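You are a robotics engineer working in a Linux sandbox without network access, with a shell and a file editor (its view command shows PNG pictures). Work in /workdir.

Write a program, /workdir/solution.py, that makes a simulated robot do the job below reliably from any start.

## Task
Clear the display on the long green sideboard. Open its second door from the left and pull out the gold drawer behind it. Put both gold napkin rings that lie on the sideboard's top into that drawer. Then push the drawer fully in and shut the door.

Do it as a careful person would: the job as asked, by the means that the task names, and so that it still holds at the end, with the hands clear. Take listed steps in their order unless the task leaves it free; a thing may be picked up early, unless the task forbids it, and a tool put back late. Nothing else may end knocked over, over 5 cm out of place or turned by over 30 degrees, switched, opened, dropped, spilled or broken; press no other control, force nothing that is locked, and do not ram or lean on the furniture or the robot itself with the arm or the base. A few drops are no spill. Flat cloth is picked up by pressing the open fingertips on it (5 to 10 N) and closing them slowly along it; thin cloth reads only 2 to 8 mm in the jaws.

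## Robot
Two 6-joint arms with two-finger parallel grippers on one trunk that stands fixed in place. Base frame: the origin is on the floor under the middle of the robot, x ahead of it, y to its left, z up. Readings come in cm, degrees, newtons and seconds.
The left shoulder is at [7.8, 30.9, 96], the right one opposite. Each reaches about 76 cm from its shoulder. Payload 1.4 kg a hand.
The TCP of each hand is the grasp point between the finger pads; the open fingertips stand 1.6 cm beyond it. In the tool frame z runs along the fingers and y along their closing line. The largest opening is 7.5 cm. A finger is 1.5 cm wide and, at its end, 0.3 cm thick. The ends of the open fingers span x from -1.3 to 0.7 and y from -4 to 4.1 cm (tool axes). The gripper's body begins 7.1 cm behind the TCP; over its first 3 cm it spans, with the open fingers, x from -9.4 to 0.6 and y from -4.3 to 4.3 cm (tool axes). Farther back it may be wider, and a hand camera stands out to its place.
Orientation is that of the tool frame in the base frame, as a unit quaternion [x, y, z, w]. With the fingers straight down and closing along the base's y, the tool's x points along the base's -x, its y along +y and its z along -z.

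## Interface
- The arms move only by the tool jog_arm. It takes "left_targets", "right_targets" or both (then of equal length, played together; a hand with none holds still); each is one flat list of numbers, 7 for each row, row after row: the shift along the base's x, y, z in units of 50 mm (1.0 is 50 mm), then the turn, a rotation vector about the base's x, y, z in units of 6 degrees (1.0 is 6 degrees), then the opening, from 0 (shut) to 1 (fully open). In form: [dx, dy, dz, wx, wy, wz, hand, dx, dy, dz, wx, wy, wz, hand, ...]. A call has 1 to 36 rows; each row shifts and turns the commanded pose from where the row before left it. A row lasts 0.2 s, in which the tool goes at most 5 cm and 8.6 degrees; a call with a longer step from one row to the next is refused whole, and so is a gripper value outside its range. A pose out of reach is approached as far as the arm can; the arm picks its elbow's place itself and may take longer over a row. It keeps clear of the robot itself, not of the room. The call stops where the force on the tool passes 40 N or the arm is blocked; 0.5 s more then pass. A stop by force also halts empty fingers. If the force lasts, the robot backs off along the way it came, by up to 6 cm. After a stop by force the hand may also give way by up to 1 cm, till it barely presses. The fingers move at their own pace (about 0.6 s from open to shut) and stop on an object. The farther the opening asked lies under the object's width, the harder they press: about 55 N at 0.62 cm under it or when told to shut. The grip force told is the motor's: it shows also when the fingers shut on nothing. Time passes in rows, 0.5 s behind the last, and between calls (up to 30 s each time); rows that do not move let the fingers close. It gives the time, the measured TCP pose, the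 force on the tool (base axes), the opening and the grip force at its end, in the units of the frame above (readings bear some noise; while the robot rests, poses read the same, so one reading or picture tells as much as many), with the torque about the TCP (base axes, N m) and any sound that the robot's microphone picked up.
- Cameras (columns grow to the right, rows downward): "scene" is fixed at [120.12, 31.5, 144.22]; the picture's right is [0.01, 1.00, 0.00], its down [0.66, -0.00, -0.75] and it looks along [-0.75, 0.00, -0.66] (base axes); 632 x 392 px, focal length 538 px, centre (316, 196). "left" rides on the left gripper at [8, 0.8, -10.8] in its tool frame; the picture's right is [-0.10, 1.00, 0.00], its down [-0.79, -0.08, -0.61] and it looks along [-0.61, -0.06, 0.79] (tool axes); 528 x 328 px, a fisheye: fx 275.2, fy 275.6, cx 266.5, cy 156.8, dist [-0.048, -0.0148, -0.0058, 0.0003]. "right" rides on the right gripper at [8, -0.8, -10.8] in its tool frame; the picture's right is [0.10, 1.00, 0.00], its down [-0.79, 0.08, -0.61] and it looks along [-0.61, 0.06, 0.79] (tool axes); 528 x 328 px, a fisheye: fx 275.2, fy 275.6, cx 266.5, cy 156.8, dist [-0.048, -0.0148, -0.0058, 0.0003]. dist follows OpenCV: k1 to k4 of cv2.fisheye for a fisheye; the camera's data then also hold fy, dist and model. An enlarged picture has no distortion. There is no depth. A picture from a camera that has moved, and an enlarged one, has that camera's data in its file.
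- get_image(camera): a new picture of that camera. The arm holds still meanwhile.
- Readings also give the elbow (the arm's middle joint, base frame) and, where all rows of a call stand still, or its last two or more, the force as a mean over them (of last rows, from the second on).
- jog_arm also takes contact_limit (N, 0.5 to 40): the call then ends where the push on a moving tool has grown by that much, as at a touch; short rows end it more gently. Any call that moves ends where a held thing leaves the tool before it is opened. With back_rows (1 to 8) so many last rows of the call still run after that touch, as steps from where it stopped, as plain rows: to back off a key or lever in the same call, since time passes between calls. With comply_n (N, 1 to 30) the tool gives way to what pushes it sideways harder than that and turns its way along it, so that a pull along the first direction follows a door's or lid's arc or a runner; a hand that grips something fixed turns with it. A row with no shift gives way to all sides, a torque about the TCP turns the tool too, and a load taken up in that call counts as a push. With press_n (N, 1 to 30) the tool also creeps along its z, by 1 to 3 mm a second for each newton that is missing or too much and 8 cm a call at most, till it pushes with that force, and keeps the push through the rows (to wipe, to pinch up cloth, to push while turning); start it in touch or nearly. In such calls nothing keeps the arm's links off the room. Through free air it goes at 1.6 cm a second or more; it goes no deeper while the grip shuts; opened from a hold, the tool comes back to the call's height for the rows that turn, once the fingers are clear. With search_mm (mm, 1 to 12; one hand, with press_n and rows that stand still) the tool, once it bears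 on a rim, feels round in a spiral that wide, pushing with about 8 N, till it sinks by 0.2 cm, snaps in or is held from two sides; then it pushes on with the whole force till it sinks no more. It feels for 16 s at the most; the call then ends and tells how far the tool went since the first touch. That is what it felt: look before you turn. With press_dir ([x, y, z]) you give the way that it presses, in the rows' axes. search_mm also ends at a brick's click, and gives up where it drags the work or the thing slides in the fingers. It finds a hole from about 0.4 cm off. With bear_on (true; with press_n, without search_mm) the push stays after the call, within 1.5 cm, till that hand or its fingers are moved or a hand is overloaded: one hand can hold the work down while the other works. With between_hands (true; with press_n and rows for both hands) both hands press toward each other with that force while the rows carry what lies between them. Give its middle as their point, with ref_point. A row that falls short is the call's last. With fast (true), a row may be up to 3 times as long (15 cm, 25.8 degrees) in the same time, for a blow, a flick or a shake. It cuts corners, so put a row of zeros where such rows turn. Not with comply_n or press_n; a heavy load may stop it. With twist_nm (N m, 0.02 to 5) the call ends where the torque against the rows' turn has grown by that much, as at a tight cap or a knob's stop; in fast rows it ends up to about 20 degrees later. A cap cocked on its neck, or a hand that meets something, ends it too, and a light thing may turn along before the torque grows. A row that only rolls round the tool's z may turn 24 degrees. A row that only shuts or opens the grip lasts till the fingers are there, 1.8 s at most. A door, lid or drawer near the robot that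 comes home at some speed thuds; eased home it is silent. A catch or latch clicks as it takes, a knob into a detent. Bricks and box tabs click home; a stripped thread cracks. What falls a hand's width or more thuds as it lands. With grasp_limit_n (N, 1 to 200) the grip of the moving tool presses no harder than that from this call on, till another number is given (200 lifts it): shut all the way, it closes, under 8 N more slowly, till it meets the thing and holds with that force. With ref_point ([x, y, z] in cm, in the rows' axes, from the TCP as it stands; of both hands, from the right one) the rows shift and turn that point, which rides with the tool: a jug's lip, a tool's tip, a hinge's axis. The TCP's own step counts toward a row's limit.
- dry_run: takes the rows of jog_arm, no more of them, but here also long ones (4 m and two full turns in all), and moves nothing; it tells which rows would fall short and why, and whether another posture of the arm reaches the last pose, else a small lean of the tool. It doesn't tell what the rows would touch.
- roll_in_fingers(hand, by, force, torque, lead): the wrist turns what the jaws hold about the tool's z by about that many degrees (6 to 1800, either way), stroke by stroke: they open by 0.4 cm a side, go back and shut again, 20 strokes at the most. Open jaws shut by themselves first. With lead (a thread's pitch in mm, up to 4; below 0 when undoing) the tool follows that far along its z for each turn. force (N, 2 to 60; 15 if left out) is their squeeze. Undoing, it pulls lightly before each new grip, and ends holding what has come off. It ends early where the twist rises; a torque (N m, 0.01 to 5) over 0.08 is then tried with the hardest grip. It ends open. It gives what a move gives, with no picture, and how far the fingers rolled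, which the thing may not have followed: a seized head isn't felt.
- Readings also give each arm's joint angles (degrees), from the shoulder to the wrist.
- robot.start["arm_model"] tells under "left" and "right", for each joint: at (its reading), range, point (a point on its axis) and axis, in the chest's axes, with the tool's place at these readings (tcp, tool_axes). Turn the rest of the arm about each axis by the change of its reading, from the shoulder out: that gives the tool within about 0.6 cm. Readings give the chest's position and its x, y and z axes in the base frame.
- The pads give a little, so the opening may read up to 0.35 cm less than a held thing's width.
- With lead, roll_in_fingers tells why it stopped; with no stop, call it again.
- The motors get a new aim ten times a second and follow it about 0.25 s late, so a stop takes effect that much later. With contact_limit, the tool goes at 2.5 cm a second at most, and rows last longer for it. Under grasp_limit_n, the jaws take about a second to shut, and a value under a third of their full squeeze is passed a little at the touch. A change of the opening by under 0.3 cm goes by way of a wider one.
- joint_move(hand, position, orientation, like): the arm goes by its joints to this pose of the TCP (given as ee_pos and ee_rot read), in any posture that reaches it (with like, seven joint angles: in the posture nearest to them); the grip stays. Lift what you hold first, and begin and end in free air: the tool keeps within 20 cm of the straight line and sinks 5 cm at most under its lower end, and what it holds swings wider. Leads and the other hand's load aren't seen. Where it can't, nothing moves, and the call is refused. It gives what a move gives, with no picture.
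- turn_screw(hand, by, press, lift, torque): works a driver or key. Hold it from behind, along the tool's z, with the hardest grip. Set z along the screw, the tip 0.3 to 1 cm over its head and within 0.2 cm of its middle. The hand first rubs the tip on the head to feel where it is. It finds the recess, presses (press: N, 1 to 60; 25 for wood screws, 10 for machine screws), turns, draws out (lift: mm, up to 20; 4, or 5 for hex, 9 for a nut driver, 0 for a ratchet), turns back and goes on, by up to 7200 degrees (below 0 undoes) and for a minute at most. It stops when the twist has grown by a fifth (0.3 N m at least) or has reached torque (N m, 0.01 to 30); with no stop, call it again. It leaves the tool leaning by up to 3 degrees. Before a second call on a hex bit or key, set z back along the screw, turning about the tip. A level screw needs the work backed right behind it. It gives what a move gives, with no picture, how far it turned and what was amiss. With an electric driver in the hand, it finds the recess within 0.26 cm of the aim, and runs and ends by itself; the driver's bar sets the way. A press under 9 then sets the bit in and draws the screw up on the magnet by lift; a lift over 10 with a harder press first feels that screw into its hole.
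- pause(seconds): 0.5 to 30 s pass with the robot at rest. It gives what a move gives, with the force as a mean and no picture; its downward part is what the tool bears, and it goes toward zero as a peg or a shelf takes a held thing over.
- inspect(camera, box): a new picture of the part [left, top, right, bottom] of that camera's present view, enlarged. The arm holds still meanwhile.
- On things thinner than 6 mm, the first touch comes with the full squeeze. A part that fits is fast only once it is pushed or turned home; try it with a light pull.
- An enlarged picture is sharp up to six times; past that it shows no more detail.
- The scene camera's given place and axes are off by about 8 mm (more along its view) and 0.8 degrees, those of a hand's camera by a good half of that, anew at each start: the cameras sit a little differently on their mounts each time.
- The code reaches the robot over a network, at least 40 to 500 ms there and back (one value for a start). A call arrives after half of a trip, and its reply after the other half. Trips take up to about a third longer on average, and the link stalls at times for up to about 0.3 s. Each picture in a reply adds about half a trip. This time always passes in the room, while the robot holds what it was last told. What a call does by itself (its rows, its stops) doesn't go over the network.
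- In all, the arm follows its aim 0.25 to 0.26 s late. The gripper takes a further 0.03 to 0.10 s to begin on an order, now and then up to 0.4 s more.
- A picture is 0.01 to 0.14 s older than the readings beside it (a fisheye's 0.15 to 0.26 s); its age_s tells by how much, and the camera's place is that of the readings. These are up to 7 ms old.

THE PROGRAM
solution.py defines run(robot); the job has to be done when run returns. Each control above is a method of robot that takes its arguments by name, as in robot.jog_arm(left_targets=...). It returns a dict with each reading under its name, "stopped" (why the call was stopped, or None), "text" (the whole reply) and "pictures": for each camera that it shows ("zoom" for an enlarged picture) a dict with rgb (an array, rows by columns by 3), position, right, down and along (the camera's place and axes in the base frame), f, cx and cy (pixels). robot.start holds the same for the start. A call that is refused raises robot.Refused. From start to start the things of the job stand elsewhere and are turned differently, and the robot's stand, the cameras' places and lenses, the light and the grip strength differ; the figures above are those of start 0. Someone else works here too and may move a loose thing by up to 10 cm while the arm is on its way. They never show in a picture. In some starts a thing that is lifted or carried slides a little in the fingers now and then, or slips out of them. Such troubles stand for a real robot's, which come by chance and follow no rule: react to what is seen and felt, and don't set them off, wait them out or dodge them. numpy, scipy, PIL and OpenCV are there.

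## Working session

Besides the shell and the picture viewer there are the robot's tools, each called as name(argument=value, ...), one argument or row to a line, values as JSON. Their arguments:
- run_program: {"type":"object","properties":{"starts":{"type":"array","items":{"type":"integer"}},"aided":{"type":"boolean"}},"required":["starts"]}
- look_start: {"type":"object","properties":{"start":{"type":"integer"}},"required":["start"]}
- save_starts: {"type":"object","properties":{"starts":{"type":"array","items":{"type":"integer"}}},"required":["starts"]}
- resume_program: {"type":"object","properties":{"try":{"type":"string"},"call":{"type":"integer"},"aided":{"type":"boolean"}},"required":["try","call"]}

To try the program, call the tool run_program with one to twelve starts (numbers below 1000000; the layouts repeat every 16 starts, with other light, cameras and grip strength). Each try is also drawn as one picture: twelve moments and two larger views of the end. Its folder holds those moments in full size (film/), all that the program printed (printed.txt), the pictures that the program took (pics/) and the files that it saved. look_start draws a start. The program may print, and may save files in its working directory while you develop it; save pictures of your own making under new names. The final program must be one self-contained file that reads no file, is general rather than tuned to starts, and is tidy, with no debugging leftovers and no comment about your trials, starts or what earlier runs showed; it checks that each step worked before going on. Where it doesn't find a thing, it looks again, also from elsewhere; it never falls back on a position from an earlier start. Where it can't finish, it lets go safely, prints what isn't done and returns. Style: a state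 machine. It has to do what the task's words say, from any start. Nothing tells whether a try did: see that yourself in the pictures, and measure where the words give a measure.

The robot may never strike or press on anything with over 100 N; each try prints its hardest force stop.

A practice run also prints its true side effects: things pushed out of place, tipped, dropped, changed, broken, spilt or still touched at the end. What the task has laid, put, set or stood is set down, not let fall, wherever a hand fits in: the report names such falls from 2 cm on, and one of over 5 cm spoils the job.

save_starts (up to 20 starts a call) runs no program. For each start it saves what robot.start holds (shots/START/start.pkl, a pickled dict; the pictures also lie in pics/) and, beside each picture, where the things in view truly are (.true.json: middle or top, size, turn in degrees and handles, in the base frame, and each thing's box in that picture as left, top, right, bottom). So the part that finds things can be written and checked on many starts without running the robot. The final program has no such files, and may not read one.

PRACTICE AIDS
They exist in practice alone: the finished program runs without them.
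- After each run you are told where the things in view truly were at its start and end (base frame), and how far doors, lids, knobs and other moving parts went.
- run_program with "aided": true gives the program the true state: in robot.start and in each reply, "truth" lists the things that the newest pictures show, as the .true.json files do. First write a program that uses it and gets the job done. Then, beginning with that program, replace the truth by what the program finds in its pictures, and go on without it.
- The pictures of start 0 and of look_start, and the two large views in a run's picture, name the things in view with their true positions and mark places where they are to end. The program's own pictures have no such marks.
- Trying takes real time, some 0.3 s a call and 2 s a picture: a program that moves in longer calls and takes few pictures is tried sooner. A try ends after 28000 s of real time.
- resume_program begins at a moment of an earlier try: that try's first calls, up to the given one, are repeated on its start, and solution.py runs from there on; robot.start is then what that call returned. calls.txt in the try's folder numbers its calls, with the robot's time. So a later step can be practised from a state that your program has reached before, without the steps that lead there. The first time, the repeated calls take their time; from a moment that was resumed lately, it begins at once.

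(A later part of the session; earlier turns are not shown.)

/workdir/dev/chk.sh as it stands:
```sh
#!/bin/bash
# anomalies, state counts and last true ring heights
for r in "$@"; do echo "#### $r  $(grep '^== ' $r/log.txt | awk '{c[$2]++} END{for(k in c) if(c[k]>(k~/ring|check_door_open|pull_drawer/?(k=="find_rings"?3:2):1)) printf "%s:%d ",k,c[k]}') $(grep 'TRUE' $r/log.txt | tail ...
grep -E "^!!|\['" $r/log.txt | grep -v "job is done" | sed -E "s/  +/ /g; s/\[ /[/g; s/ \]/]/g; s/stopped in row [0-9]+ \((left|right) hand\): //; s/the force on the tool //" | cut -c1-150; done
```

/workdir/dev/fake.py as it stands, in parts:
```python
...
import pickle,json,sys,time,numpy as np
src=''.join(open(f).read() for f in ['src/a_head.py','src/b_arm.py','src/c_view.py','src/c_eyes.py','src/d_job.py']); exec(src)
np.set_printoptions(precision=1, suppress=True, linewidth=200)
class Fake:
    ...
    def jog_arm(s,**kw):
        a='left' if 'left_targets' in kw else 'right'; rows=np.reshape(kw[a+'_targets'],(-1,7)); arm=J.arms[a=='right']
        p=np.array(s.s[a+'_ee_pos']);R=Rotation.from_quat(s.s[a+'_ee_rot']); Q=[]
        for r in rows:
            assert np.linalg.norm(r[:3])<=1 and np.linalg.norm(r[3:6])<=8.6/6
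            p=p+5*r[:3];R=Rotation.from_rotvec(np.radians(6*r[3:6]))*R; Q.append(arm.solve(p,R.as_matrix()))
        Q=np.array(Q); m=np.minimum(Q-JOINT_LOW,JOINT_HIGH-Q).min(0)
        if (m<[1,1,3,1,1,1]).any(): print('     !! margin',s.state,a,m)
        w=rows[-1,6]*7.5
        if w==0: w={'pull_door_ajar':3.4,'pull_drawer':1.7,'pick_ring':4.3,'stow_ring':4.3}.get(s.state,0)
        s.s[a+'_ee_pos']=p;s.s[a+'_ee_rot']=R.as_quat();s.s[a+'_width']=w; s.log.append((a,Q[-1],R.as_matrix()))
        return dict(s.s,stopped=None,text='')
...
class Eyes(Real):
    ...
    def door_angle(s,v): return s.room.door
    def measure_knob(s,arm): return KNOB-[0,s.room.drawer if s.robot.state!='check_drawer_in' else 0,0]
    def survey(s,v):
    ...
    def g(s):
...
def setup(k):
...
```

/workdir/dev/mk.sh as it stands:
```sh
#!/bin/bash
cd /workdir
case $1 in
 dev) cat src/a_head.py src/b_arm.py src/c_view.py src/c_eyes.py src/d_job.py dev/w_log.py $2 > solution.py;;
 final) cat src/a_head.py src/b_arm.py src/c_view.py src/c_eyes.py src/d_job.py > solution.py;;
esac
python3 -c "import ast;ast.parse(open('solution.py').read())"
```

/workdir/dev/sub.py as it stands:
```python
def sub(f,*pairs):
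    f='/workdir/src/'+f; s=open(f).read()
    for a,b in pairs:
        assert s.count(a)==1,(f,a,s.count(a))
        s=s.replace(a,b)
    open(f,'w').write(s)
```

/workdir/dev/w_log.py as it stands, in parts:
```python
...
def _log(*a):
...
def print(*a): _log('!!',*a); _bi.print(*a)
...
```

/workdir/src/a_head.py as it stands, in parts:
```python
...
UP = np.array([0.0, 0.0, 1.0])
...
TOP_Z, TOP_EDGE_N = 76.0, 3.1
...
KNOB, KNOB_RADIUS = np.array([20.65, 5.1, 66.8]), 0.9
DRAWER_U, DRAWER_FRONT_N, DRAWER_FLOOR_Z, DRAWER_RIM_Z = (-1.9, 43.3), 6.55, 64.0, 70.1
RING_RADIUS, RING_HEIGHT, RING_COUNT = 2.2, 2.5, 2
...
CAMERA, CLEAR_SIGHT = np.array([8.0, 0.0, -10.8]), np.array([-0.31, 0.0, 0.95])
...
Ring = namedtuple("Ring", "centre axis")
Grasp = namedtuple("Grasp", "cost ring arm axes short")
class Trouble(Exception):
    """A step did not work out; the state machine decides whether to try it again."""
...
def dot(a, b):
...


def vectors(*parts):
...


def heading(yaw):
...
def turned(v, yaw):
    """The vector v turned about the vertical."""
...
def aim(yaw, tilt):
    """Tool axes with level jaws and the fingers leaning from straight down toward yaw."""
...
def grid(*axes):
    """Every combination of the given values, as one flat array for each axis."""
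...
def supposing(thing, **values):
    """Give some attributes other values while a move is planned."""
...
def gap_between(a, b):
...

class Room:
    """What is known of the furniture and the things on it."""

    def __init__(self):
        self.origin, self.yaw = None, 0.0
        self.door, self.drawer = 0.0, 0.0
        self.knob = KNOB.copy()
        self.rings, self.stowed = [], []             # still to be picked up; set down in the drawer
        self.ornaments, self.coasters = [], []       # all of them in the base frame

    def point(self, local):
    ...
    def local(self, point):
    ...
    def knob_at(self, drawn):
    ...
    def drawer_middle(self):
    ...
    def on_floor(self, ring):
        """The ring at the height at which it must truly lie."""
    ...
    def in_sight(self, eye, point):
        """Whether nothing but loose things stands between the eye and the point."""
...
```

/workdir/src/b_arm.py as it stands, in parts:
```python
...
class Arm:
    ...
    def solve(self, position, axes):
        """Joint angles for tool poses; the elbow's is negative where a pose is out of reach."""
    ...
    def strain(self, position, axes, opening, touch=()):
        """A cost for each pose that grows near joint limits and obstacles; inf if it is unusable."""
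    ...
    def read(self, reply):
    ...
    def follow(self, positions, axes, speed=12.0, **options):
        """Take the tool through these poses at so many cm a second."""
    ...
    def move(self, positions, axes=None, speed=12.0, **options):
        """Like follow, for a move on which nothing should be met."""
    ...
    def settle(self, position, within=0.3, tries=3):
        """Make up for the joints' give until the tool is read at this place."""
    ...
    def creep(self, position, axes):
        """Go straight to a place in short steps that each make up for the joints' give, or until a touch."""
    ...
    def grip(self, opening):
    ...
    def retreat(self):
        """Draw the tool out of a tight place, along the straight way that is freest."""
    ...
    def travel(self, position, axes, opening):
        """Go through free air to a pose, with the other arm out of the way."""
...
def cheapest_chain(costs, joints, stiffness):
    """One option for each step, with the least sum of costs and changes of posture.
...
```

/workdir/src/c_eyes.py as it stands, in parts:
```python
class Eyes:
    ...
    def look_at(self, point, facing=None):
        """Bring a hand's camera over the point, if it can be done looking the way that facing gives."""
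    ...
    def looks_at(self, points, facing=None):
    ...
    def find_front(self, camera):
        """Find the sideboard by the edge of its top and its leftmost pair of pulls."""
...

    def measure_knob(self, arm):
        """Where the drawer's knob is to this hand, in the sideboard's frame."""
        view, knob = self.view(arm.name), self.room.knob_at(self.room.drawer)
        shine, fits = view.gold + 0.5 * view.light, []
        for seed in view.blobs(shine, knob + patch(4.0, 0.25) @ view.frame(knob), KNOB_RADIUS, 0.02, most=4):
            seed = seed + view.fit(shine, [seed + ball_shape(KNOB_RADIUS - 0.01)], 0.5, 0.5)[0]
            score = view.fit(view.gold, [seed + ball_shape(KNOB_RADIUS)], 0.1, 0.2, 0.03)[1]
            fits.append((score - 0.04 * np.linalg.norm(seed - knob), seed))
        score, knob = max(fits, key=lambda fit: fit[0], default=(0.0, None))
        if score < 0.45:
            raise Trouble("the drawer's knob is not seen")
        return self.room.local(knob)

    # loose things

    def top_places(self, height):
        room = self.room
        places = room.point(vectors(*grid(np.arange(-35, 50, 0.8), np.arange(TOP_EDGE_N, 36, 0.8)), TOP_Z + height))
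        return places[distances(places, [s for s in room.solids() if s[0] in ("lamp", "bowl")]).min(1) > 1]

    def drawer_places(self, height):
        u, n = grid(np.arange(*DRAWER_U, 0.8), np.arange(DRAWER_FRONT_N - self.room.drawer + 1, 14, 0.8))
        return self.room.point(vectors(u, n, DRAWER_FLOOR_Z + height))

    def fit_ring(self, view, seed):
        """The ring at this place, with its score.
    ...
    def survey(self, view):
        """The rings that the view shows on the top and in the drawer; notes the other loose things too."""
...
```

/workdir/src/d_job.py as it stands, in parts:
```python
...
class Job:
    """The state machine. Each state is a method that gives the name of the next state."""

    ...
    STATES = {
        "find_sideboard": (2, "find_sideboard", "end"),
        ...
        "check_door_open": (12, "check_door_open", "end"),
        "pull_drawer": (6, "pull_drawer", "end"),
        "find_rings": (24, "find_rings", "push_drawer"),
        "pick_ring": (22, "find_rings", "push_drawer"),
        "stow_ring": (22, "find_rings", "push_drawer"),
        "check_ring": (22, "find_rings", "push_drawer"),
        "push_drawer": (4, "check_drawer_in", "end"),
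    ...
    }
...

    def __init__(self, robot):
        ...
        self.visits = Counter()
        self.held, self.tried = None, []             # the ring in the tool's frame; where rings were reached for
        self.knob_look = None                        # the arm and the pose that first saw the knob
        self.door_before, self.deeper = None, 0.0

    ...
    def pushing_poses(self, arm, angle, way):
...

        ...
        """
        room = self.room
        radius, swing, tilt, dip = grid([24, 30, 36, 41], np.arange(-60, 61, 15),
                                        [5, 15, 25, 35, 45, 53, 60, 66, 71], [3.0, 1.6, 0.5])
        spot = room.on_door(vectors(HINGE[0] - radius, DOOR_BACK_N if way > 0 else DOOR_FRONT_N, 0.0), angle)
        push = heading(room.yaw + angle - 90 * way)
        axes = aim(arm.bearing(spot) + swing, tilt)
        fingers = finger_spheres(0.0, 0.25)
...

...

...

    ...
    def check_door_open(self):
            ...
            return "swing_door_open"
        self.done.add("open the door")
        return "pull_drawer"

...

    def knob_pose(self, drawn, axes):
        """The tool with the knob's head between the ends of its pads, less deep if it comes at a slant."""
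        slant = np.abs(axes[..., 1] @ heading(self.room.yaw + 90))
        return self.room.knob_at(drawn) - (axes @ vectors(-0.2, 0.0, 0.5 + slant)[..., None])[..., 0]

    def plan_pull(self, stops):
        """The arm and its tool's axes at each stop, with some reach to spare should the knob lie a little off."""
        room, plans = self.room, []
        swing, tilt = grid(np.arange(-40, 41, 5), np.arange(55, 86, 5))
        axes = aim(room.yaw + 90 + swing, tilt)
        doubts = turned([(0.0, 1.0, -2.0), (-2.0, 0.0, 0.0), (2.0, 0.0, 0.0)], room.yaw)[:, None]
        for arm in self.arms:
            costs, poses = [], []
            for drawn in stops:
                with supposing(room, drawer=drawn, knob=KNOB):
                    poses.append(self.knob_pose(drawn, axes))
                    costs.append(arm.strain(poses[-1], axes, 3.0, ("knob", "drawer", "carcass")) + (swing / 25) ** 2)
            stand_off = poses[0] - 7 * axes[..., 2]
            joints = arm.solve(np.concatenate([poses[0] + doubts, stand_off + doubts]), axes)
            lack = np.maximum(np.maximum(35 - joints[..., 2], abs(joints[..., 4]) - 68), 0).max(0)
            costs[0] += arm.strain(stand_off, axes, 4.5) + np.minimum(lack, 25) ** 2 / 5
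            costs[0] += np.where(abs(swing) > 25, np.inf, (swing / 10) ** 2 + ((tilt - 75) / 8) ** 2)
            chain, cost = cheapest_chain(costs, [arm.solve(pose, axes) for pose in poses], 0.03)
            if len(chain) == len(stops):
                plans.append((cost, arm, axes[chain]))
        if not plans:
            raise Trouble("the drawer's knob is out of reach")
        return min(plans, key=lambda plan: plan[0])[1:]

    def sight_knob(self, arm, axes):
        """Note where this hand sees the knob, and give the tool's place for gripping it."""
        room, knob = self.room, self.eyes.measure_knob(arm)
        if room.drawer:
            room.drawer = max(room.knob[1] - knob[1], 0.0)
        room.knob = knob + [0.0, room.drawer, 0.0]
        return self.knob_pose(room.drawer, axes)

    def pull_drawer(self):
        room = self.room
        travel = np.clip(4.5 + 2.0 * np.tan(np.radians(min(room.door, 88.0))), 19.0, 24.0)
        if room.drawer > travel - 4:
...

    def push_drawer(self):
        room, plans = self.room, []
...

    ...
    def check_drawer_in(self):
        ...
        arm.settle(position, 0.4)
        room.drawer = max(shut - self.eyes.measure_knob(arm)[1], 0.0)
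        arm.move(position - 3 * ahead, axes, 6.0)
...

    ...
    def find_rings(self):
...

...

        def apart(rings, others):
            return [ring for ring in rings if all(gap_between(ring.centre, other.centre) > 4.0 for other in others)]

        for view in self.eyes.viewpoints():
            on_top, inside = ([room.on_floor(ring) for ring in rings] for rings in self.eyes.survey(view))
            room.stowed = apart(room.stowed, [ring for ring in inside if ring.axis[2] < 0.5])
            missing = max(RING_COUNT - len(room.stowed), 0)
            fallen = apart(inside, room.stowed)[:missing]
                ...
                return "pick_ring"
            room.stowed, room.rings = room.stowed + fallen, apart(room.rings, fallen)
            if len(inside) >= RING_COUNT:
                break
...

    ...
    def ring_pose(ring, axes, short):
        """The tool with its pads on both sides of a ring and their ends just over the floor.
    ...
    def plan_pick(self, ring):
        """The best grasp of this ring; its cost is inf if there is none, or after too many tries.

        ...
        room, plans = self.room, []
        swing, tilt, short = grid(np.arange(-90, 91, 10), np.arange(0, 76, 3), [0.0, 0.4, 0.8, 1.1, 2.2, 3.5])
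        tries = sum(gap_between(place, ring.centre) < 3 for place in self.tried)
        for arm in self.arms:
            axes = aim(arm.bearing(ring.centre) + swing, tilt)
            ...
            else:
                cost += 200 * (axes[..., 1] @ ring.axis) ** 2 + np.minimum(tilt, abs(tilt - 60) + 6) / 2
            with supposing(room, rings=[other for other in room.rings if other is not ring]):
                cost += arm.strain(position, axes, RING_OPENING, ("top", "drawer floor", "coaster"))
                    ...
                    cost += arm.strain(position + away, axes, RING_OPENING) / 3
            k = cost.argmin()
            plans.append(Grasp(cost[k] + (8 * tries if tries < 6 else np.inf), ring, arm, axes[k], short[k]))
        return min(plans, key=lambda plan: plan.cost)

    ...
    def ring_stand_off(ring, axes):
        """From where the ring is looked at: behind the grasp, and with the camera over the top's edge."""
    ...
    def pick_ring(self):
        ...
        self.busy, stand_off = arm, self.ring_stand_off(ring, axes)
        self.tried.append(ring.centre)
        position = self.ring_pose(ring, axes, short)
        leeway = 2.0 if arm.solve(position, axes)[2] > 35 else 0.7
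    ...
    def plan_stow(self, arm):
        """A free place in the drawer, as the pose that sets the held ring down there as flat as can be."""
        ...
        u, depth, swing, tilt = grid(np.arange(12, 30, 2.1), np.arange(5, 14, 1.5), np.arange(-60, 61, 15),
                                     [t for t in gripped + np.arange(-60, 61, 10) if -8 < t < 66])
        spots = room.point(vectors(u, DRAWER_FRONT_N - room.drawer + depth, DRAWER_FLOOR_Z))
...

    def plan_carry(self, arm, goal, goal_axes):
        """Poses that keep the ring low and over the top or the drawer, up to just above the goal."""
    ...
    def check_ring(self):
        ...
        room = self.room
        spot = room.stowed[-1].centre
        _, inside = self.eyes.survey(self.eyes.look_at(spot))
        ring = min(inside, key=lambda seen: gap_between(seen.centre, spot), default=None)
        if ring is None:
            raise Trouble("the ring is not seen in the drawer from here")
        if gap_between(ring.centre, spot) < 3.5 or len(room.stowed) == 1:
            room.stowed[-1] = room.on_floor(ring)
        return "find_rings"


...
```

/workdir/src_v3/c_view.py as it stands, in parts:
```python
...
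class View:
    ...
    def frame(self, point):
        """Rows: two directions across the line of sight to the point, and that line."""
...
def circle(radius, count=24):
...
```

```bash
cd /workdir; cp -r src src_v4; cat > /tmp/e.py <<'E'
exec(open('dev/sub.py').read())
s=open('src/d_job.py').read()
a=s.index('    def knob_pose(self'); b=s.index('    def push_drawer(self')
new='''    def knob_pose(self, drawn, axes):
        """The tool with the knob's head between the ends of its pads, less deep if one finger leads."""
        slant = np.abs(axes[..., 1] @ heading(self.room.yaw + 90))
        return self.room.knob_at(drawn) - (axes @ vectors(-0.15, 0.0, 0.5 + slant)[..., None])[..., 0]

    def drawer_travel(self):
        """How far the drawer is pulled: less if the door does not stand square."""
        return np.clip(4.5 + 2.0 * np.tan(np.radians(min(self.room.door, 88.0))), 19.0, 24.0)

    def plan_pull(self, stops):
        """The arm and its tool's axes at each stop, with some reach to spare should the knob lie a little off."""
        room, plans = self.room, []
        swing, tilt, roll = grid(np.arange(-40, 41, 5), np.arange(55, 86, 5), [-15, 0, 15])
        axes = aim(room.yaw + 90 + swing, tilt) @ Rotation.from_rotvec(np.radians(roll)[:, None] * UP).as_matrix()
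        slant = axes[..., 1] @ heading(room.yaw + 90)
        doubts = turned([(0.0, 1.0, -2.0), (-2.0, 0.0, 0.0), (2.0, 0.0, 0.0)], room.yaw)[:, None]
        for arm in self.arms:
            costs, poses = [], []
            for drawn in stops:
                with supposing(room, drawer=drawn, knob=KNOB):
                    poses.append(self.knob_pose(drawn, axes))
                    costs.append(arm.strain(poses[-1], axes, 3.0, ("knob", "drawer", "carcass"))
                                 + (swing / 25) ** 2 + (roll / 25) ** 2)
            stand_off = poses[0] - 7 * axes[..., 2]
            joints = arm.solve(np.concatenate([poses[0] + doubts, stand_off + doubts]), axes)
            lack = np.maximum(np.maximum(35 - joints[..., 2], abs(joints[..., 4]) - 68), 0).max(0)
            costs[0] += arm.strain(stand_off, axes, 4.5) + np.minimum(lack, 25) ** 2 / 5 + 300 * slant ** 4
            costs[0] += np.where(abs(swing) > 25, np.inf, (swing / 10) ** 2 + ((tilt - 75) / 8) ** 2)
            chain, cost = cheapest_chain(costs, [arm.solve(pose, axes) for pose in poses], 0.03)
            if len(chain) == len(stops):
                plans.append((cost, arm, axes[chain]))
        if not plans:
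            raise Trouble("the drawer's knob is out of reach")
        return min(plans, key=lambda plan: plan[0])[1:]

    def sight_knob(self, arm, axes):
        """Note where this hand sees the knob, and give the tool's place for gripping it."""
        room = self.room
        knob = self.eyes.measure_knob(self.eyes.view(arm.name), room.drawer)
        if room.drawer:
            room.drawer = max(room.knob[1] - knob[1], 0.0)
        room.knob = knob + [0.0, room.drawer, 0.0]
        return self.knob_pose(room.drawer, axes)

    def grip_knob(self):
        room = self.room
        arm, self.pull_axes = self.plan_pull(np.linspace(room.drawer, self.drawer_travel(), 7))
        self.busy, axes = arm, self.pull_axes[0]
        arm.travel(self.knob_pose(room.drawer, axes) - 7 * axes[:, 2], axes, 4.5)
        position = self.sight_knob(arm, axes) - 3.5 * axes[:, 2]
        arm.move(position, axes, 5.0)
        arm.settle(position, 0.5)
        position = self.sight_knob(arm, axes)
        self.knob_look = self.knob_look or (arm, arm.position, axes, room.knob[1])
        arm.opening = 4.0
        arm.creep(position, axes)
        with suppress(Trouble):
            position += np.clip(self.sight_knob(arm, axes) - position, -1.0, 1.0)
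        arm.creep(position, axes)
        arm.grip(2.9)
        deeper = min(0.2 + 0.3 * self.visits["grip_knob"], 1.4)      # at most until the fingertips meet the front
        arm.follow(position + deeper * axes @ [-0.3, 0.0, 0.95], axes, 1.5, contact_limit=18)
        if abs(arm.grip(0.0) - 2 * KNOB_RADIUS) > 0.4:
            raise Trouble("the fingers missed the knob")
        return "pull_drawer"

    def pull_drawer(self):
        """Pull in short legs, each of which counts only if the knob is still between the fingers."""
        room, arm, axes = self.room, self.busy, self.pull_axes
        inward = heading(room.yaw + 90)
        stops = np.linspace(room.drawer, max(self.drawer_travel(), room.drawer), len(axes))
        positions = self.knob_pose(stops, axes)
        for position, turn in zip(positions[1:], axes[1:]):
            before = arm.position
            stopped = arm.follow(position, turn, 4.0)
            pulled = dot(before - arm.position, inward)
            if arm.width < 2 * KNOB_RADIUS - 0.6:
                room.drawer += pulled / 2
                raise Trouble("the knob slipped out of the fingers")
            room.drawer += pulled
            if stopped:
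                break
        arm.grip(4.5)
        arm.move(arm.position - 3.5 * arm.axes[:, 2], speed=5.0)
        return "check_drawer_out"

    def check_drawer_out(self):
        """The knob must be seen far enough out. Then the drawer's contents are looked at."""
        room, arm = self.room, self.busy
        drawn = self.eyes.measure_drawer(arm)
        if abs(drawn - room.drawer) > 2:
            room.drawer = max(drawn, 0.0)
        if room.drawer < self.drawer_travel() - 4:
            self.done.discard("pull out the drawer")
            return "grip_knob"
        self.done.add("pull out the drawer")
        if arm.position[2] < DRAWER_RIM_Z:
            arm.move(arm.position + 8 * UP, speed=8.0)
        self.eyes.survey(self.eyes.look_at(room.drawer_middle(), room.yaw + 90))
        return "find_rings"

'''
open('src/d_job.py','w').write(s[:a]+new+s[b:])
sub('d_job.py',
('''        "pull_drawer": (6, "pull_drawer", "end"),
''','''        "grip_knob": (7, "grip_knob", "end"),
        "pull_drawer": (7, "grip_knob", "end"),
        "check_drawer_out": (10, "check_drawer_out", "end"),
'''),
('''"check_ring": (22, "find_rings", "push_drawer")''','''"check_ring": (22, "check_drawer_out", "push_drawer")'''),
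('''        self.done.add("open the door")
        return "pull_drawer"''','''        self.done.add("open the door")
        return "grip_knob"'''),
('''        self.held, self.tried = None, []             # the ring in the tool's frame; where rings were reached for
''','''        self.held = None                             # the ring in the tool's frame
        self.tried = []                              # where rings were reached for, and with which tool axes
        self.pull_axes = None                        # the tool's axes along the drawer's way
'''),
('''max(shut - self.eyes.measure_knob(arm)[1], 0.0)''','''max(shut - self.eyes.measure_knob(self.eyes.view(arm.name), room.drawer)[1], 0.0)'''),
('''            room.stowed, room.rings = room.stowed + fallen, apart(room.rings, fallen)
''','''            if fallen:
                print("a ring has fallen into the drawer and cannot be picked up again")
            room.stowed, room.rings = room.stowed + fallen, apart(room.rings, fallen)
'''),
('''np.arange(0, 76, 3), [0.0, 0.4, 0.8, 1.1, 2.2, 3.5])
        tries = sum(gap_between(place, ring.centre) < 3 for place in self.tried)
''','''np.arange(-15, 76, 3), [0.0, 0.4, 0.8, 1.1, 2.2, 3.5])
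        tried = [axes for place, axes in self.tried if gap_between(place, ring.centre) < 3]
'''),
('''np.minimum(tilt, abs(tilt - 60) + 6) / 2
''','''np.minimum(abs(tilt), abs(tilt - 60) + 6) / 2
'''),
('''            k = cost.argmin()
            plans.append(Grasp(cost[k] + (8 * tries if tries < 6 else np.inf), ring, arm, axes[k], short[k]))
''','''            if ring.centre[2] < TOP_Z:
                usable = np.isfinite(cost) & (short == 0)
                eyes = (position + stand_off / 2 + axes @ CAMERA)[usable, None]
                hidden = ~room.in_sight(eyes, ring.centre + circle(RING_RADIUS, 12) + RING_HEIGHT / 2 * UP)
                cost[usable] += 100 * (hidden.mean(1) - 1)
                cost += 100 + sum(15 * np.exp(((axes * before).sum((1, 2)) - 3) / 0.3) for before in tried)
            k = cost.argmin()
            plans.append(Grasp(cost[k] + (8 * len(tried) if len(tried) < 6 else np.inf), ring, arm, axes[k], short[k]))
'''),
('''        self.tried.append(ring.centre)
''','''        self.tried.append((ring.centre, axes))
'''),
('if -8 < t < 66]','if -17 < t < 66]'),
('''        spot = room.stowed[-1].centre
        _, inside = self.eyes.survey(self.eyes.look_at(spot))
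        ring = min(inside, key=lambda seen: gap_between(seen.centre, spot), default=None)
        if ring is None:
            raise Trouble("the ring is not seen in the drawer from here")
        if gap_between(ring.centre, spot) < 3.5 or len(room.stowed) == 1:
            room.stowed[-1] = room.on_floor(ring)
        return "find_rings"
''','''        spot, along = room.stowed[-1].centre, heading(room.yaw)
        for view in self.eyes.looks_at([spot, spot - 6 * along, spot + 6 * along]):
            _, inside = self.eyes.survey(view)
            if len(room.stowed) > 1 and len(inside) < len(room.stowed):
                inside = apart(inside, room.stowed[:-1])
            if inside:
                room.stowed[-1] = room.on_floor(min(inside, key=lambda seen: gap_between(seen.centre, spot)))
                return "find_rings"
        room.stowed.pop()
        raise Trouble("the ring is not seen in the drawer")
'''),
('''        room = self.room

        def apart(rings, others):
            return [ring for ring in rings if all(gap_between(ring.centre, other.centre) > 4.0 for other in others)]

        for view''','''        room = self.room
        for view'''),
)
sub('a_head.py',('''class Room:
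''','''def apart(rings, others):
    """Those of the rings that are none of the others."""
    return [ring for ring in rings if all(gap_between(ring.centre, other.centre) > 4.0 for other in others)]


class Room:
'''))
sub('c_eyes.py',
('''    def measure_knob(self, arm):
        """Where the drawer's knob is to this hand, in the sideboard's frame."""
        view, knob = self.view(arm.name), self.room.knob_at(self.room.drawer)
''','''    def measure_knob(self, view, drawn):
        """Where the view shows the knob, in the sideboard's frame, if the drawer is about so far out."""
        knob = self.room.knob_at(drawn)
'''),
('''        return self.room.local(knob)
''','''        return self.room.local(knob)

    def measure_drawer(self, arm):
        """How far out the drawer is: as this hand sees it from where it stands, or else from above."""
        room = self.room
        with suppress(Trouble):
            return room.knob[1] - self.measure_knob(self.view(arm.name), room.drawer)[1]
        arm.retreat()
        for drawn in np.linspace(room.drawer, 0.0, 5):
            with suppress(Trouble):
                view = self.look_at(room.knob_at(drawn), room.yaw + 90)
                return room.knob[1] - view_knob(self, view, drawn)
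        raise Trouble("the drawer's knob is not seen")
'''.replace('view_knob(self, view, drawn)','self.measure_knob(view, drawn)[1]')))
E
python3 /tmp/e.py
python3 - <<'E'
s=open('/workdir/dev/fake.py').read()
s=s.replace("def measure_knob(s,arm): return KNOB-[0,s.room.drawer if s.robot.state!='check_drawer_in' else 0,0]","def measure_knob(s,v,d): return KNOB-[0,s.room.drawer if s.robot.state!='check_drawer_in' else 0,0]")
s=s.replace("'pull_drawer':1.7,","'pull_drawer':1.7,'grip_knob':1.7,")
open('/workdir/dev/fake.py','w').write(s)
E
cat > dev/t_plan.py <<'E'
import sys; sys.argv=sys.argv[:1]
exec(open('dev/fake.py').read().split("if __name__")[0])
for k in range(16):
    st=setup(k); J=Job(Fake(st)); J.eyes.find_front('scene'); room=J.room; room.door=88.; t=time.time()
    arm,axes=J.plan_pull(np.linspace(0,24,7)); n=heading(room.yaw+90); u=heading(room.yaw); o=[]
    for a in axes[[0,1,3,6]]:
        z=a[:,2]; sw=np.degrees(np.arctan2(-z@u,z@n)); ti=np.degrees(np.arccos(-z[2])); ro=np.degrees(np.arctan2(a[:,0]@aim(room.yaw+90+sw,ti)[:,1],a[:,0]@aim(room.yaw+90+sw,ti)[:,0]))
        o.append('%d/%d/%d'%(round(sw),round(ti),round(ro)))
    print(k,arm.name,o,'slant %.2f'%(axes[0][:,1]@n),arm.solve(J.knob_pose(0.,axes[0]),axes[0]),'%.1fs'%(time.time()-t))
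E
python3 dev/t_plan.py
```

```text
0 left ['-10/85/0', '-10/85/0', '-15/85/0', '-30/85/0'] slant 0.17 [ 20.8  93.5  51.4 -58.9  58.9  -8.3] 0.1s
1 left ['-5/80/0', '-5/80/0', '-5/80/0', '-15/80/0'] slant 0.09 [ -7.7  83.8  71.8 -64.8  46.7 -10.8] 0.2s
2 right ['0/80/0', '0/75/0', '0/65/0', '0/55/0'] slant -0.00 [ 38.8  90.8  53.  -57.6   6.1  -1.1] 0.3s
3 right ['0/80/0', '0/75/0', '0/65/0', '0/55/0'] slant -0.00 [ 32.   85.5  69.  -68.   12.8  -2.3] 0.2s
4 right ['0/80/0', '0/75/0', '0/65/0', '0/55/0'] slant -0.00 [ 32.   85.5  69.  -68.   12.8  -2.3] 0.2s
5 left ['-5/80/0', '-5/80/0', '-5/80/0', '-15/80/0'] slant 0.09 [ -7.7  83.8  71.8 -64.8  46.7 -10.8] 0.2s
6 left ['-10/85/0', '-10/85/0', '-15/85/0', '-30/85/0'] slant 0.17 [-23.9  90.6  60.  -64.7  58.5  -8.2] 0.2s
7 left ['-10/85/0', '-10/85/0', '-15/85/0', '-30/85/0'] slant 0.17 [-23.9  90.6  60.  -64.7  58.5  -8.2] 0.2s
8 left ['-5/80/0', '-5/80/0', '-10/80/0', '-25/80/0'] slant 0.09 [-16.3  84.7  67.1 -57.9  55.  -14.6] 0.2s
9 left ['-15/80/-15', '-15/80/0', '-25/80/0', '-40/80/0'] slant 0.21 [  5.6  77.3  90.4 -64.8  67.2 -39.8] 0.1s
10 right ['15/80/15', '10/75/0', '10/65/0', '10/55/0'] slant -0.21 [ 26.4  96.8  37.9 -48.2 -11.2  17. ] 0.3s
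11 left ['-5/80/0', '-5/80/0', '-5/80/0', '-20/80/0'] slant 0.09 [-12.9  81.2  80.8 -69.5  51.8 -13. ] 0.2s
12 left ['-5/80/0', '-5/80/0', '-10/80/0', '-25/80/0'] slant 0.09 [-16.3  84.7  67.1 -57.9  55.  -14.6] 0.2s
13 left ['-10/85/0', '-10/85/0', '-15/85/0', '-30/85/0'] slant 0.17 [-23.9  90.6  60.  -64.7  58.5  -8.2] 0.2s
14 left ['-5/80/0', '-5/80/0', '-10/80/0', '-25/80/0'] slant 0.09 [-16.3  84.7  67.1 -57.9  55.  -14.6] 0.2s
15 right ['0/80/0', '0/75/0', '0/65/0', '0/55/0'] slant -0.00 [ 38.8  90.8  53.  -57.6   6.1  -1.1] 0.3s
```

```bash
cd /workdir; cat > /tmp/e.py <<'E'
exec(open('dev/sub.py').read())
sub('d_job.py',
('''        swing, tilt, short = grid(np.arange(-90, 91, 10), np.arange(-15, 76, 3), [0.0, 0.4, 0.8, 1.1, 2.2, 3.5])
''','''        in_drawer = ring.centre[2] < TOP_Z
        swing, tilt, short = grid(np.arange(-90, 91, 10), np.arange(-15 if in_drawer else 0, 76, 3),
                                  [0.0] if in_drawer else [0.0, 0.4, 0.8, 1.1, 2.2, 3.5])
'''),
('''            if ring.centre[2] < TOP_Z:
                usable = np.isfinite(cost) & (short == 0)
                eyes = (position + stand_off / 2 + axes @ CAMERA)[usable, None]
                hidden = ~room.in_sight(eyes, ring.centre + circle(RING_RADIUS, 12) + RING_HEIGHT / 2 * UP)
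                cost[usable] += 100 * (hidden.mean(1) - 1)
                cost += 100 + sum(15 * np.exp(((axes * before).sum((1, 2)) - 3) / 0.3) for before in tried)
''','''            if in_drawer:       # the walls must not hide it, and each further try comes from another side
                usable = np.isfinite(cost)
                cameras = (position + stand_off / 2 + axes @ CAMERA)[usable, None]
                cost[usable] += 100 * (~room.in_sight(cameras, ring.centre + circle(RING_RADIUS, 12))).mean(1)
                cost += sum(15 * np.exp(((axes * before).sum((1, 2)) - 3) / 0.3) for before in tried)
'''))
E
python3 /tmp/e.py
cat > dev/t_inpick.py <<'E'
import sys; sys.argv=sys.argv[:1]
exec(open('dev/fake.py').read().split("if __name__")[0])
for k in (0,1,2,3,8,9,10,11,13):
    st=setup(k); J=Job(Fake(st)); J.eyes.find_front('scene'); room=J.room; room.door=88.; room.drawer=24.; t=time.time()
    room.coasters=[room.point([u,17.8-24,64.4]) for u in (4.8,36.6)]
    n=heading(room.yaw+90); uu=heading(room.yaw); o=[]
    for u,d in ((20,3.3),(20,4.5),(20,7),(20,12),(20,17),(12,3.5),(30,3.5),(2,10),(39,10)):
        r=Ring(room.point([u,DRAWER_FRONT_N-24+d,65.25]),UP); room.rings=[r]; g=J.plan_pick(r); a=g.axes
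        ti=np.degrees(np.arctan2(-a[2,0],-a[2,2])); h=np.cross(a[:,1],UP); sw=np.degrees(np.arctan2(-h@uu,h@n))
        cam=J.ring_pose(r,a,0.)+J.ring_stand_off(r,a)/2+a@CAMERA
        o.append('%s%4.0f/%3.0f c%3.0f h%d'%(g.arm.name[0],sw,ti,g.cost,(~room.in_sight(cam,r.centre+circle(2.2,12))).sum()))
    print('%2d'%k,*o,sep='|')
print(time.time()-t)
E
python3 dev/t_inpick.py
```

```text
 0|l   7/ -0 c 61 h5|l  18/ -6 c 18 h0|l  -9/ 21 c  3 h0|l -64/ 39 c  1 h0|l -20/ 45 c 13 h0|l   0/-15 c 26 h1|l-165/-15 cinf h0|l -85/-15 c 14 h0|l-162/-15 cinf h0
 1|l   4/-15 c 36 h2|l  -5/ -6 c  9 h0|l -13/ 18 c  2 h0|l -58/ 36 c  1 h0|l -34/ 51 c 14 h0|l   0/-12 c 31 h2|l  -2/ 12 c 91 h9|l -91/-12 c 14 h0|l -91/ 48 c  5 h0
 2|l  -4/-15 c 38 h2|l  -3/ -6 c 11 h0|r  -5/ 21 c  0 h0|l -84/ 33 c  1 h0|l -19/ 45 c 14 h0|l  -3/-12 c 34 h2|r   3/  3 c 61 h6|r  84/ 42 c  9 h0|l -90/ 48 c  6 h0
 3|r  -3/ -6 c 46 h4|r  -3/ -6 c  7 h0|r  -2/ 21 c  0 h0|l -91/ 27 c  1 h0|r  20/ 45 c 12 h0|l 180/ 27 c 16 h0|r   5/ -3 c 45 h4|r  90/ 39 c  7 h0|r -91/ 39 c  4 h0
 8|l   5/-15 c 37 h2|l  -4/ -6 c 10 h0|l -11/ 21 c  2 h0|l -66/ 39 c  1 h0|l -22/ 45 c 13 h0|l   0/-12 c 32 h2|l-159/-15 cinf h0|l -93/-12 c 13 h0|l -87/ 48 c  7 h0
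 9|l   0/-12 c 44 h3|l  -8/ -6 c 12 h0|l -15/ 18 c  4 h0|l -89/ 30 c  1 h0|l -23/ 45 c 14 h0|l   1/-15 c 28 h1|l-180/-15 cinf h0|l -85/-15 c 14 h0|l -94/ 42 c  3 h0
10|l-124/-15 cinf h0|r  13/ 12 c 57 h5|r  12/ 21 c  1 h0|r  59/ 39 c  1 h0|l-118/-15 cinf h0|l   3/  3 c 53 h5|r   4/  3 c 53 h5|l-104/ -9 c 41 h2|r -68/ 42 c 13 h0
11|l  -2/-15 c 35 h2|l  -1/ -6 c  9 h0|l  -8/ 21 c  2 h0|l -63/ 39 c  1 h0|l-138/-15 c 25 h0|l  -6/-12 c 33 h2|l  13/ -3 c 54 h4|l -86/-12 c 14 h0|l -85/ 39 c  3 h0
13|l   7/-15 c 41 h2|l   9/ -6 c 12 h0|l  -9/ 21 c  3 h0|l -64/ 39 c  1 h0|l -19/ 45 c 13 h0|l   1/-12 c 33 h2|l-165/-15 cinf h0|l -94/-12 c 13 h0|l-162/-15 cinf h0
1.077042818069458
```

```bash
cd /workdir; cat > dev/x_drop.py <<'E'

# dev: lose each ring once over the drawer
_stow=Job.stow_ring
def _drop(s):
    arm=s.busy
    if arm.position[2]<TOP_Z: return _stow(s)
    _log('== forced drop')
    rng=np.random.default_rng(int(abs(arm.position[0])*1000))
    spot,goal,goal_axes=s.plan_stow(arm); positions,axes=s.plan_carry(arm,goal,goal_axes)
    arm.trim=np.zeros(3); arm.move(positions[0],axes[0],6.0)
    k=int(rng.integers(11,15)); arm.move(positions[1:k],axes[1:k],10.0)
    arm.opening=6.0; arm.move(np.vstack([positions[k:],positions[-1]+0.7*(positions[-1]-positions[-2]),positions[-1]+1.4*(positions[-1]-positions[-2])]),axes[-1],10.0)
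    arm.grip(0.0); s.held=None
    raise Trouble('FORCED drop')
Job.stow_ring=_drop
E
grep -n "Job.STATES\|Eyes,_n" dev/w_log.py; sed -i 's/(k~\/ring|check_door_open|pull_drawer\/?/(k~\/ring|check_door_open\/?/' dev/chk.sh; python3 dev/fake.py 10 9 0; dev/mk.sh dev dev/x_drop.py
```

```text
55:for _n in Job.STATES: _wrap(Job,_n)
56:for _n in 'find_front measure_pulls door_angle measure_knob survey measure_ring'.split(): _wrap(Eyes,_n)
start 10 The job is done.
start 9 The job is done.
start 0 The job is done.
```

run_program(
  starts=[296010,751021,9,3],
  aided=true,
)

```text
start 296010: the program ran to its end; ended at 520 s after 250 calls; force stops 0; side effects: napkin ring tipped; napkin ring was dropped, not set down; napkin ring was dropped, not set down; napkin ring was let fall 13 cm into its place; napkin ring was let fall 13 cm into its place; picture: runs/034_start296010/film.png
truly, at the start (base frame, cm): second sideboard door middle [66.7, -2.3, 48.4], turned to 0.0 degrees (shut 0.0, open 100.0); napkin ring middle [73.6, 2.0, 77.2], turned 128.0 degrees; napkin ring middle [78.8, 27.2, 77.2], turned -45.0 degrees
truly, at the end (base frame, cm): second sideboard door middle [66.7, -2.3, 48.4], turned to -0.0 degrees (shut 0.0, open 100.0); coaster drawer middle [89.8, -0.9, 64.8], slid to -0.0 (shut 0.0, open 28.0)
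truly, parts that move: second sideboard door turns from 0 (shut) to 100 (open) degrees: 0 at the start, 0 to 87.9 on the way, -0 at the end; first sideboard door turns from 0 (shut) to 108 (open) degrees: 0 at the start, 0 to 0 on the way, 0 at the end; coaster drawer slides from 0 (shut) to 280 (open) mm: 0 at the start, 0 to 214.5 on the way, -0 at the end; napkin drawer slides from 0 (shut) to 280 (open) mm: 0 at the start, 0 to 0 on the way, 0 at the end; left lamp price tag turns from -2 (shut) to 150 (open) degrees: -0 at the start, -0 to -0 on the way, -0 at the end
stow_ring: FORCED drop
stow_ring: FORCED drop
a ring has fallen into the drawer and cannot be picked up again
stow_ring: the left arm was stopped (stopped in row 1 (left hand): the held thing left the tool; the commanded pose is now the measured one)
pick_ring: the fingers did not get around the ring
The job is done.

start 751021: the program ran to its end; ended at 417 s after 215 calls; force stops 0; side effects: napkin ring was dropped, not set down; napkin ring was let fall 13 cm into its place; picture: runs/034_start751021/film.png
truly, at the start (base frame, cm): second sideboard door middle [62.9, 17.2, 48.4], turned to 0.0 degrees (shut 0.0, open 100.0); napkin ring middle [71.3, 26.0, 77.2], turned 42.0 degrees; napkin ring middle [70.6, 16.8, 77.2], turned -65.0 degrees; small marble obelisk middle [66.7, 42.2, 80.5], turned -45.0 degrees
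truly, at the end (base frame, cm): second sideboard door middle [62.9, 17.2, 48.4], turned to -0.0 degrees (shut 0.0, open 100.0); napkin ring middle [76.0, 10.5, 77.2], turned -63.0 degrees; left marble lamp middle [46.6, 68.2, 114.3], turned -45.0 degrees; left lamp price tag middle [50.7, 64.1, 111.6], turned to -0.0 degrees (shut -2.0, open 150.0)
truly, parts that move: second sideboard door turns from 0 (shut) to 100 (open) degrees: 0 at the start, 0 to 88.2 on the way, -0 at the end; left lamp price tag turns from -2 (shut) to 150 (open) degrees: -0 at the start, -0 to -0 on the way, -0 at the end; first sideboard door turns from 0 (shut) to 108 (open) degrees: 0 at the start, 0 to 0 on the way, 0 at the end; napkin drawer slides from 0 (shut) to 280 (open) mm: 0 at the start, 0 to 0 on the way, 0 at the end; coaster drawer slides from 0 (shut) to 280 (open) mm: 0 at the start, 0 to 228 on the way, -0 at the end
stow_ring: FORCED drop
a ring is not seen anywhere within reach
Not done: put both rings into the drawer

start 9: the program ran to its end; ended at 534 s after 318 calls; force stops 1, the hardest at 51 N; side effects: napkin ring tipped; picture: runs/034_start9/film.png
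truly, at the start (base frame, cm): second sideboard door middle [52.3, 46.7, 48.4], turned to 0.0 degrees (shut 0.0, open 100.0); napkin ring middle [35.1, 61.0, 77.2], turned 141.0 degrees; napkin ring middle [26.6, 64.3, 77.2], turned 42.0 degrees; small marble obelisk middle [17.2, 67.0, 80.5], turned 0.0 degrees; left marble lamp middle [4.8, 71.2, 114.3], turned 0.0 degrees
truly, at the end (base frame, cm): second sideboard door middle [52.3, 46.7, 48.4], turned to -0.0 degrees (shut 0.0, open 100.0); small marble obelisk middle [17.2, 67.0, 80.5], turned 0.0 degrees; left marble lamp middle [4.8, 71.2, 114.3], turned 0.0 degrees
truly, parts that move: second sideboard door turns from 0 (shut) to 100 (open) degrees: 0 at the start, 0 to 89.1 on the way, -0 at the end; first sideboard door turns from 0 (shut) to 108 (open) degrees: 0 at the start, 0 to 0 on the way, 0 at the end; coaster drawer slides from 0 (shut) to 280 (open) mm: 0 at the start, 0 to 218.5 on the way, 0.3 at the end; napkin drawer slides from 0 (shut) to 280 (open) mm: 0 at the start, 0 to 0 on the way, 0 at the end; left lamp price tag turns from -2 (shut) to 150 (open) degrees: -0 at the start, -0 to -0 on the way, -0 at the end; third sideboard door turns from 0 (shut) to 100 (open) degrees: 0 at the start, 0 to 0 on the way, 0 at the end
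stow_ring: FORCED drop
stow_ring: FORCED drop
pick_ring: the left arm was stopped (stopped in row 1 (left hand): the force on the tool passed its limit at 51 N (the readings are from after the stop); the commanded pose is now the measured one)
The job is done.

start 3: the program ran to its end; ended at 418 s after 234 calls; force stops 0; side effects: napkin ring tipped; picture: runs/034_start3/film.png
truly, at the start (base frame, cm): second sideboard door middle [55.8, 3.1, 48.4], turned to 0.0 degrees (shut 0.0, open 100.0); napkin ring middle [60.4, 14.4, 77.2], turned -127.0 degrees; napkin ring middle [50.3, 17.2, 77.2], turned -36.0 degrees; left lamp price tag middle [43.7, 50.0, 111.6], turned to -0.0 degrees (shut -2.0, open 150.0); left marble lamp middle [39.6, 54.0, 114.3], turned -45.0 degrees; small marble obelisk middle [58.8, 36.1, 80.5], turned -45.0 degrees
truly, at the end (base frame, cm): second sideboard door middle [55.8, 3.1, 48.4], turned to -0.0 degrees (shut 0.0, open 100.0); coaster drawer middle [71.2, 20.4, 64.8], slid to -0.0 (shut 0.0, open 28.0); napkin ring middle [65.4, 10.0, 65.2], turned 89.0 degrees; napkin ring middle [57.8, 13.5, 65.2], turned -123.0 degrees; left marble lamp middle [39.6, 54.0, 114.3], turned -45.0 degrees; small marble obelisk middle [58.8, 36.1, 80.5], turned -45.0 degrees; marble coaster middle [54.4, 26.2, 64.4], turned -45.0 degrees
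truly, parts that move: second sideboard door turns from 0 (shut) to 100 (open) degrees: 0 at the start, 0 to 86.6 on the way, -0 at the end; left lamp price tag turns from -2 (shut) to 150 (open) degrees: -0 at the start, -0 to -0 on the way, -0 at the end; first sideboard door turns from 0 (shut) to 108 (open) degrees: 0 at the start, 0 to 0 on the way, 0 at the end; coaster drawer slides from 0 (shut) to 280 (open) mm: 0 at the start, 0 to 233.1 on the way, -0 at the end; napkin drawer slides from 0 (shut) to 280 (open) mm: 0 at the start, 0 to 0 on the way, 0 at the end
stow_ring: FORCED drop
stow_ring: FORCED drop
The job is done.
```

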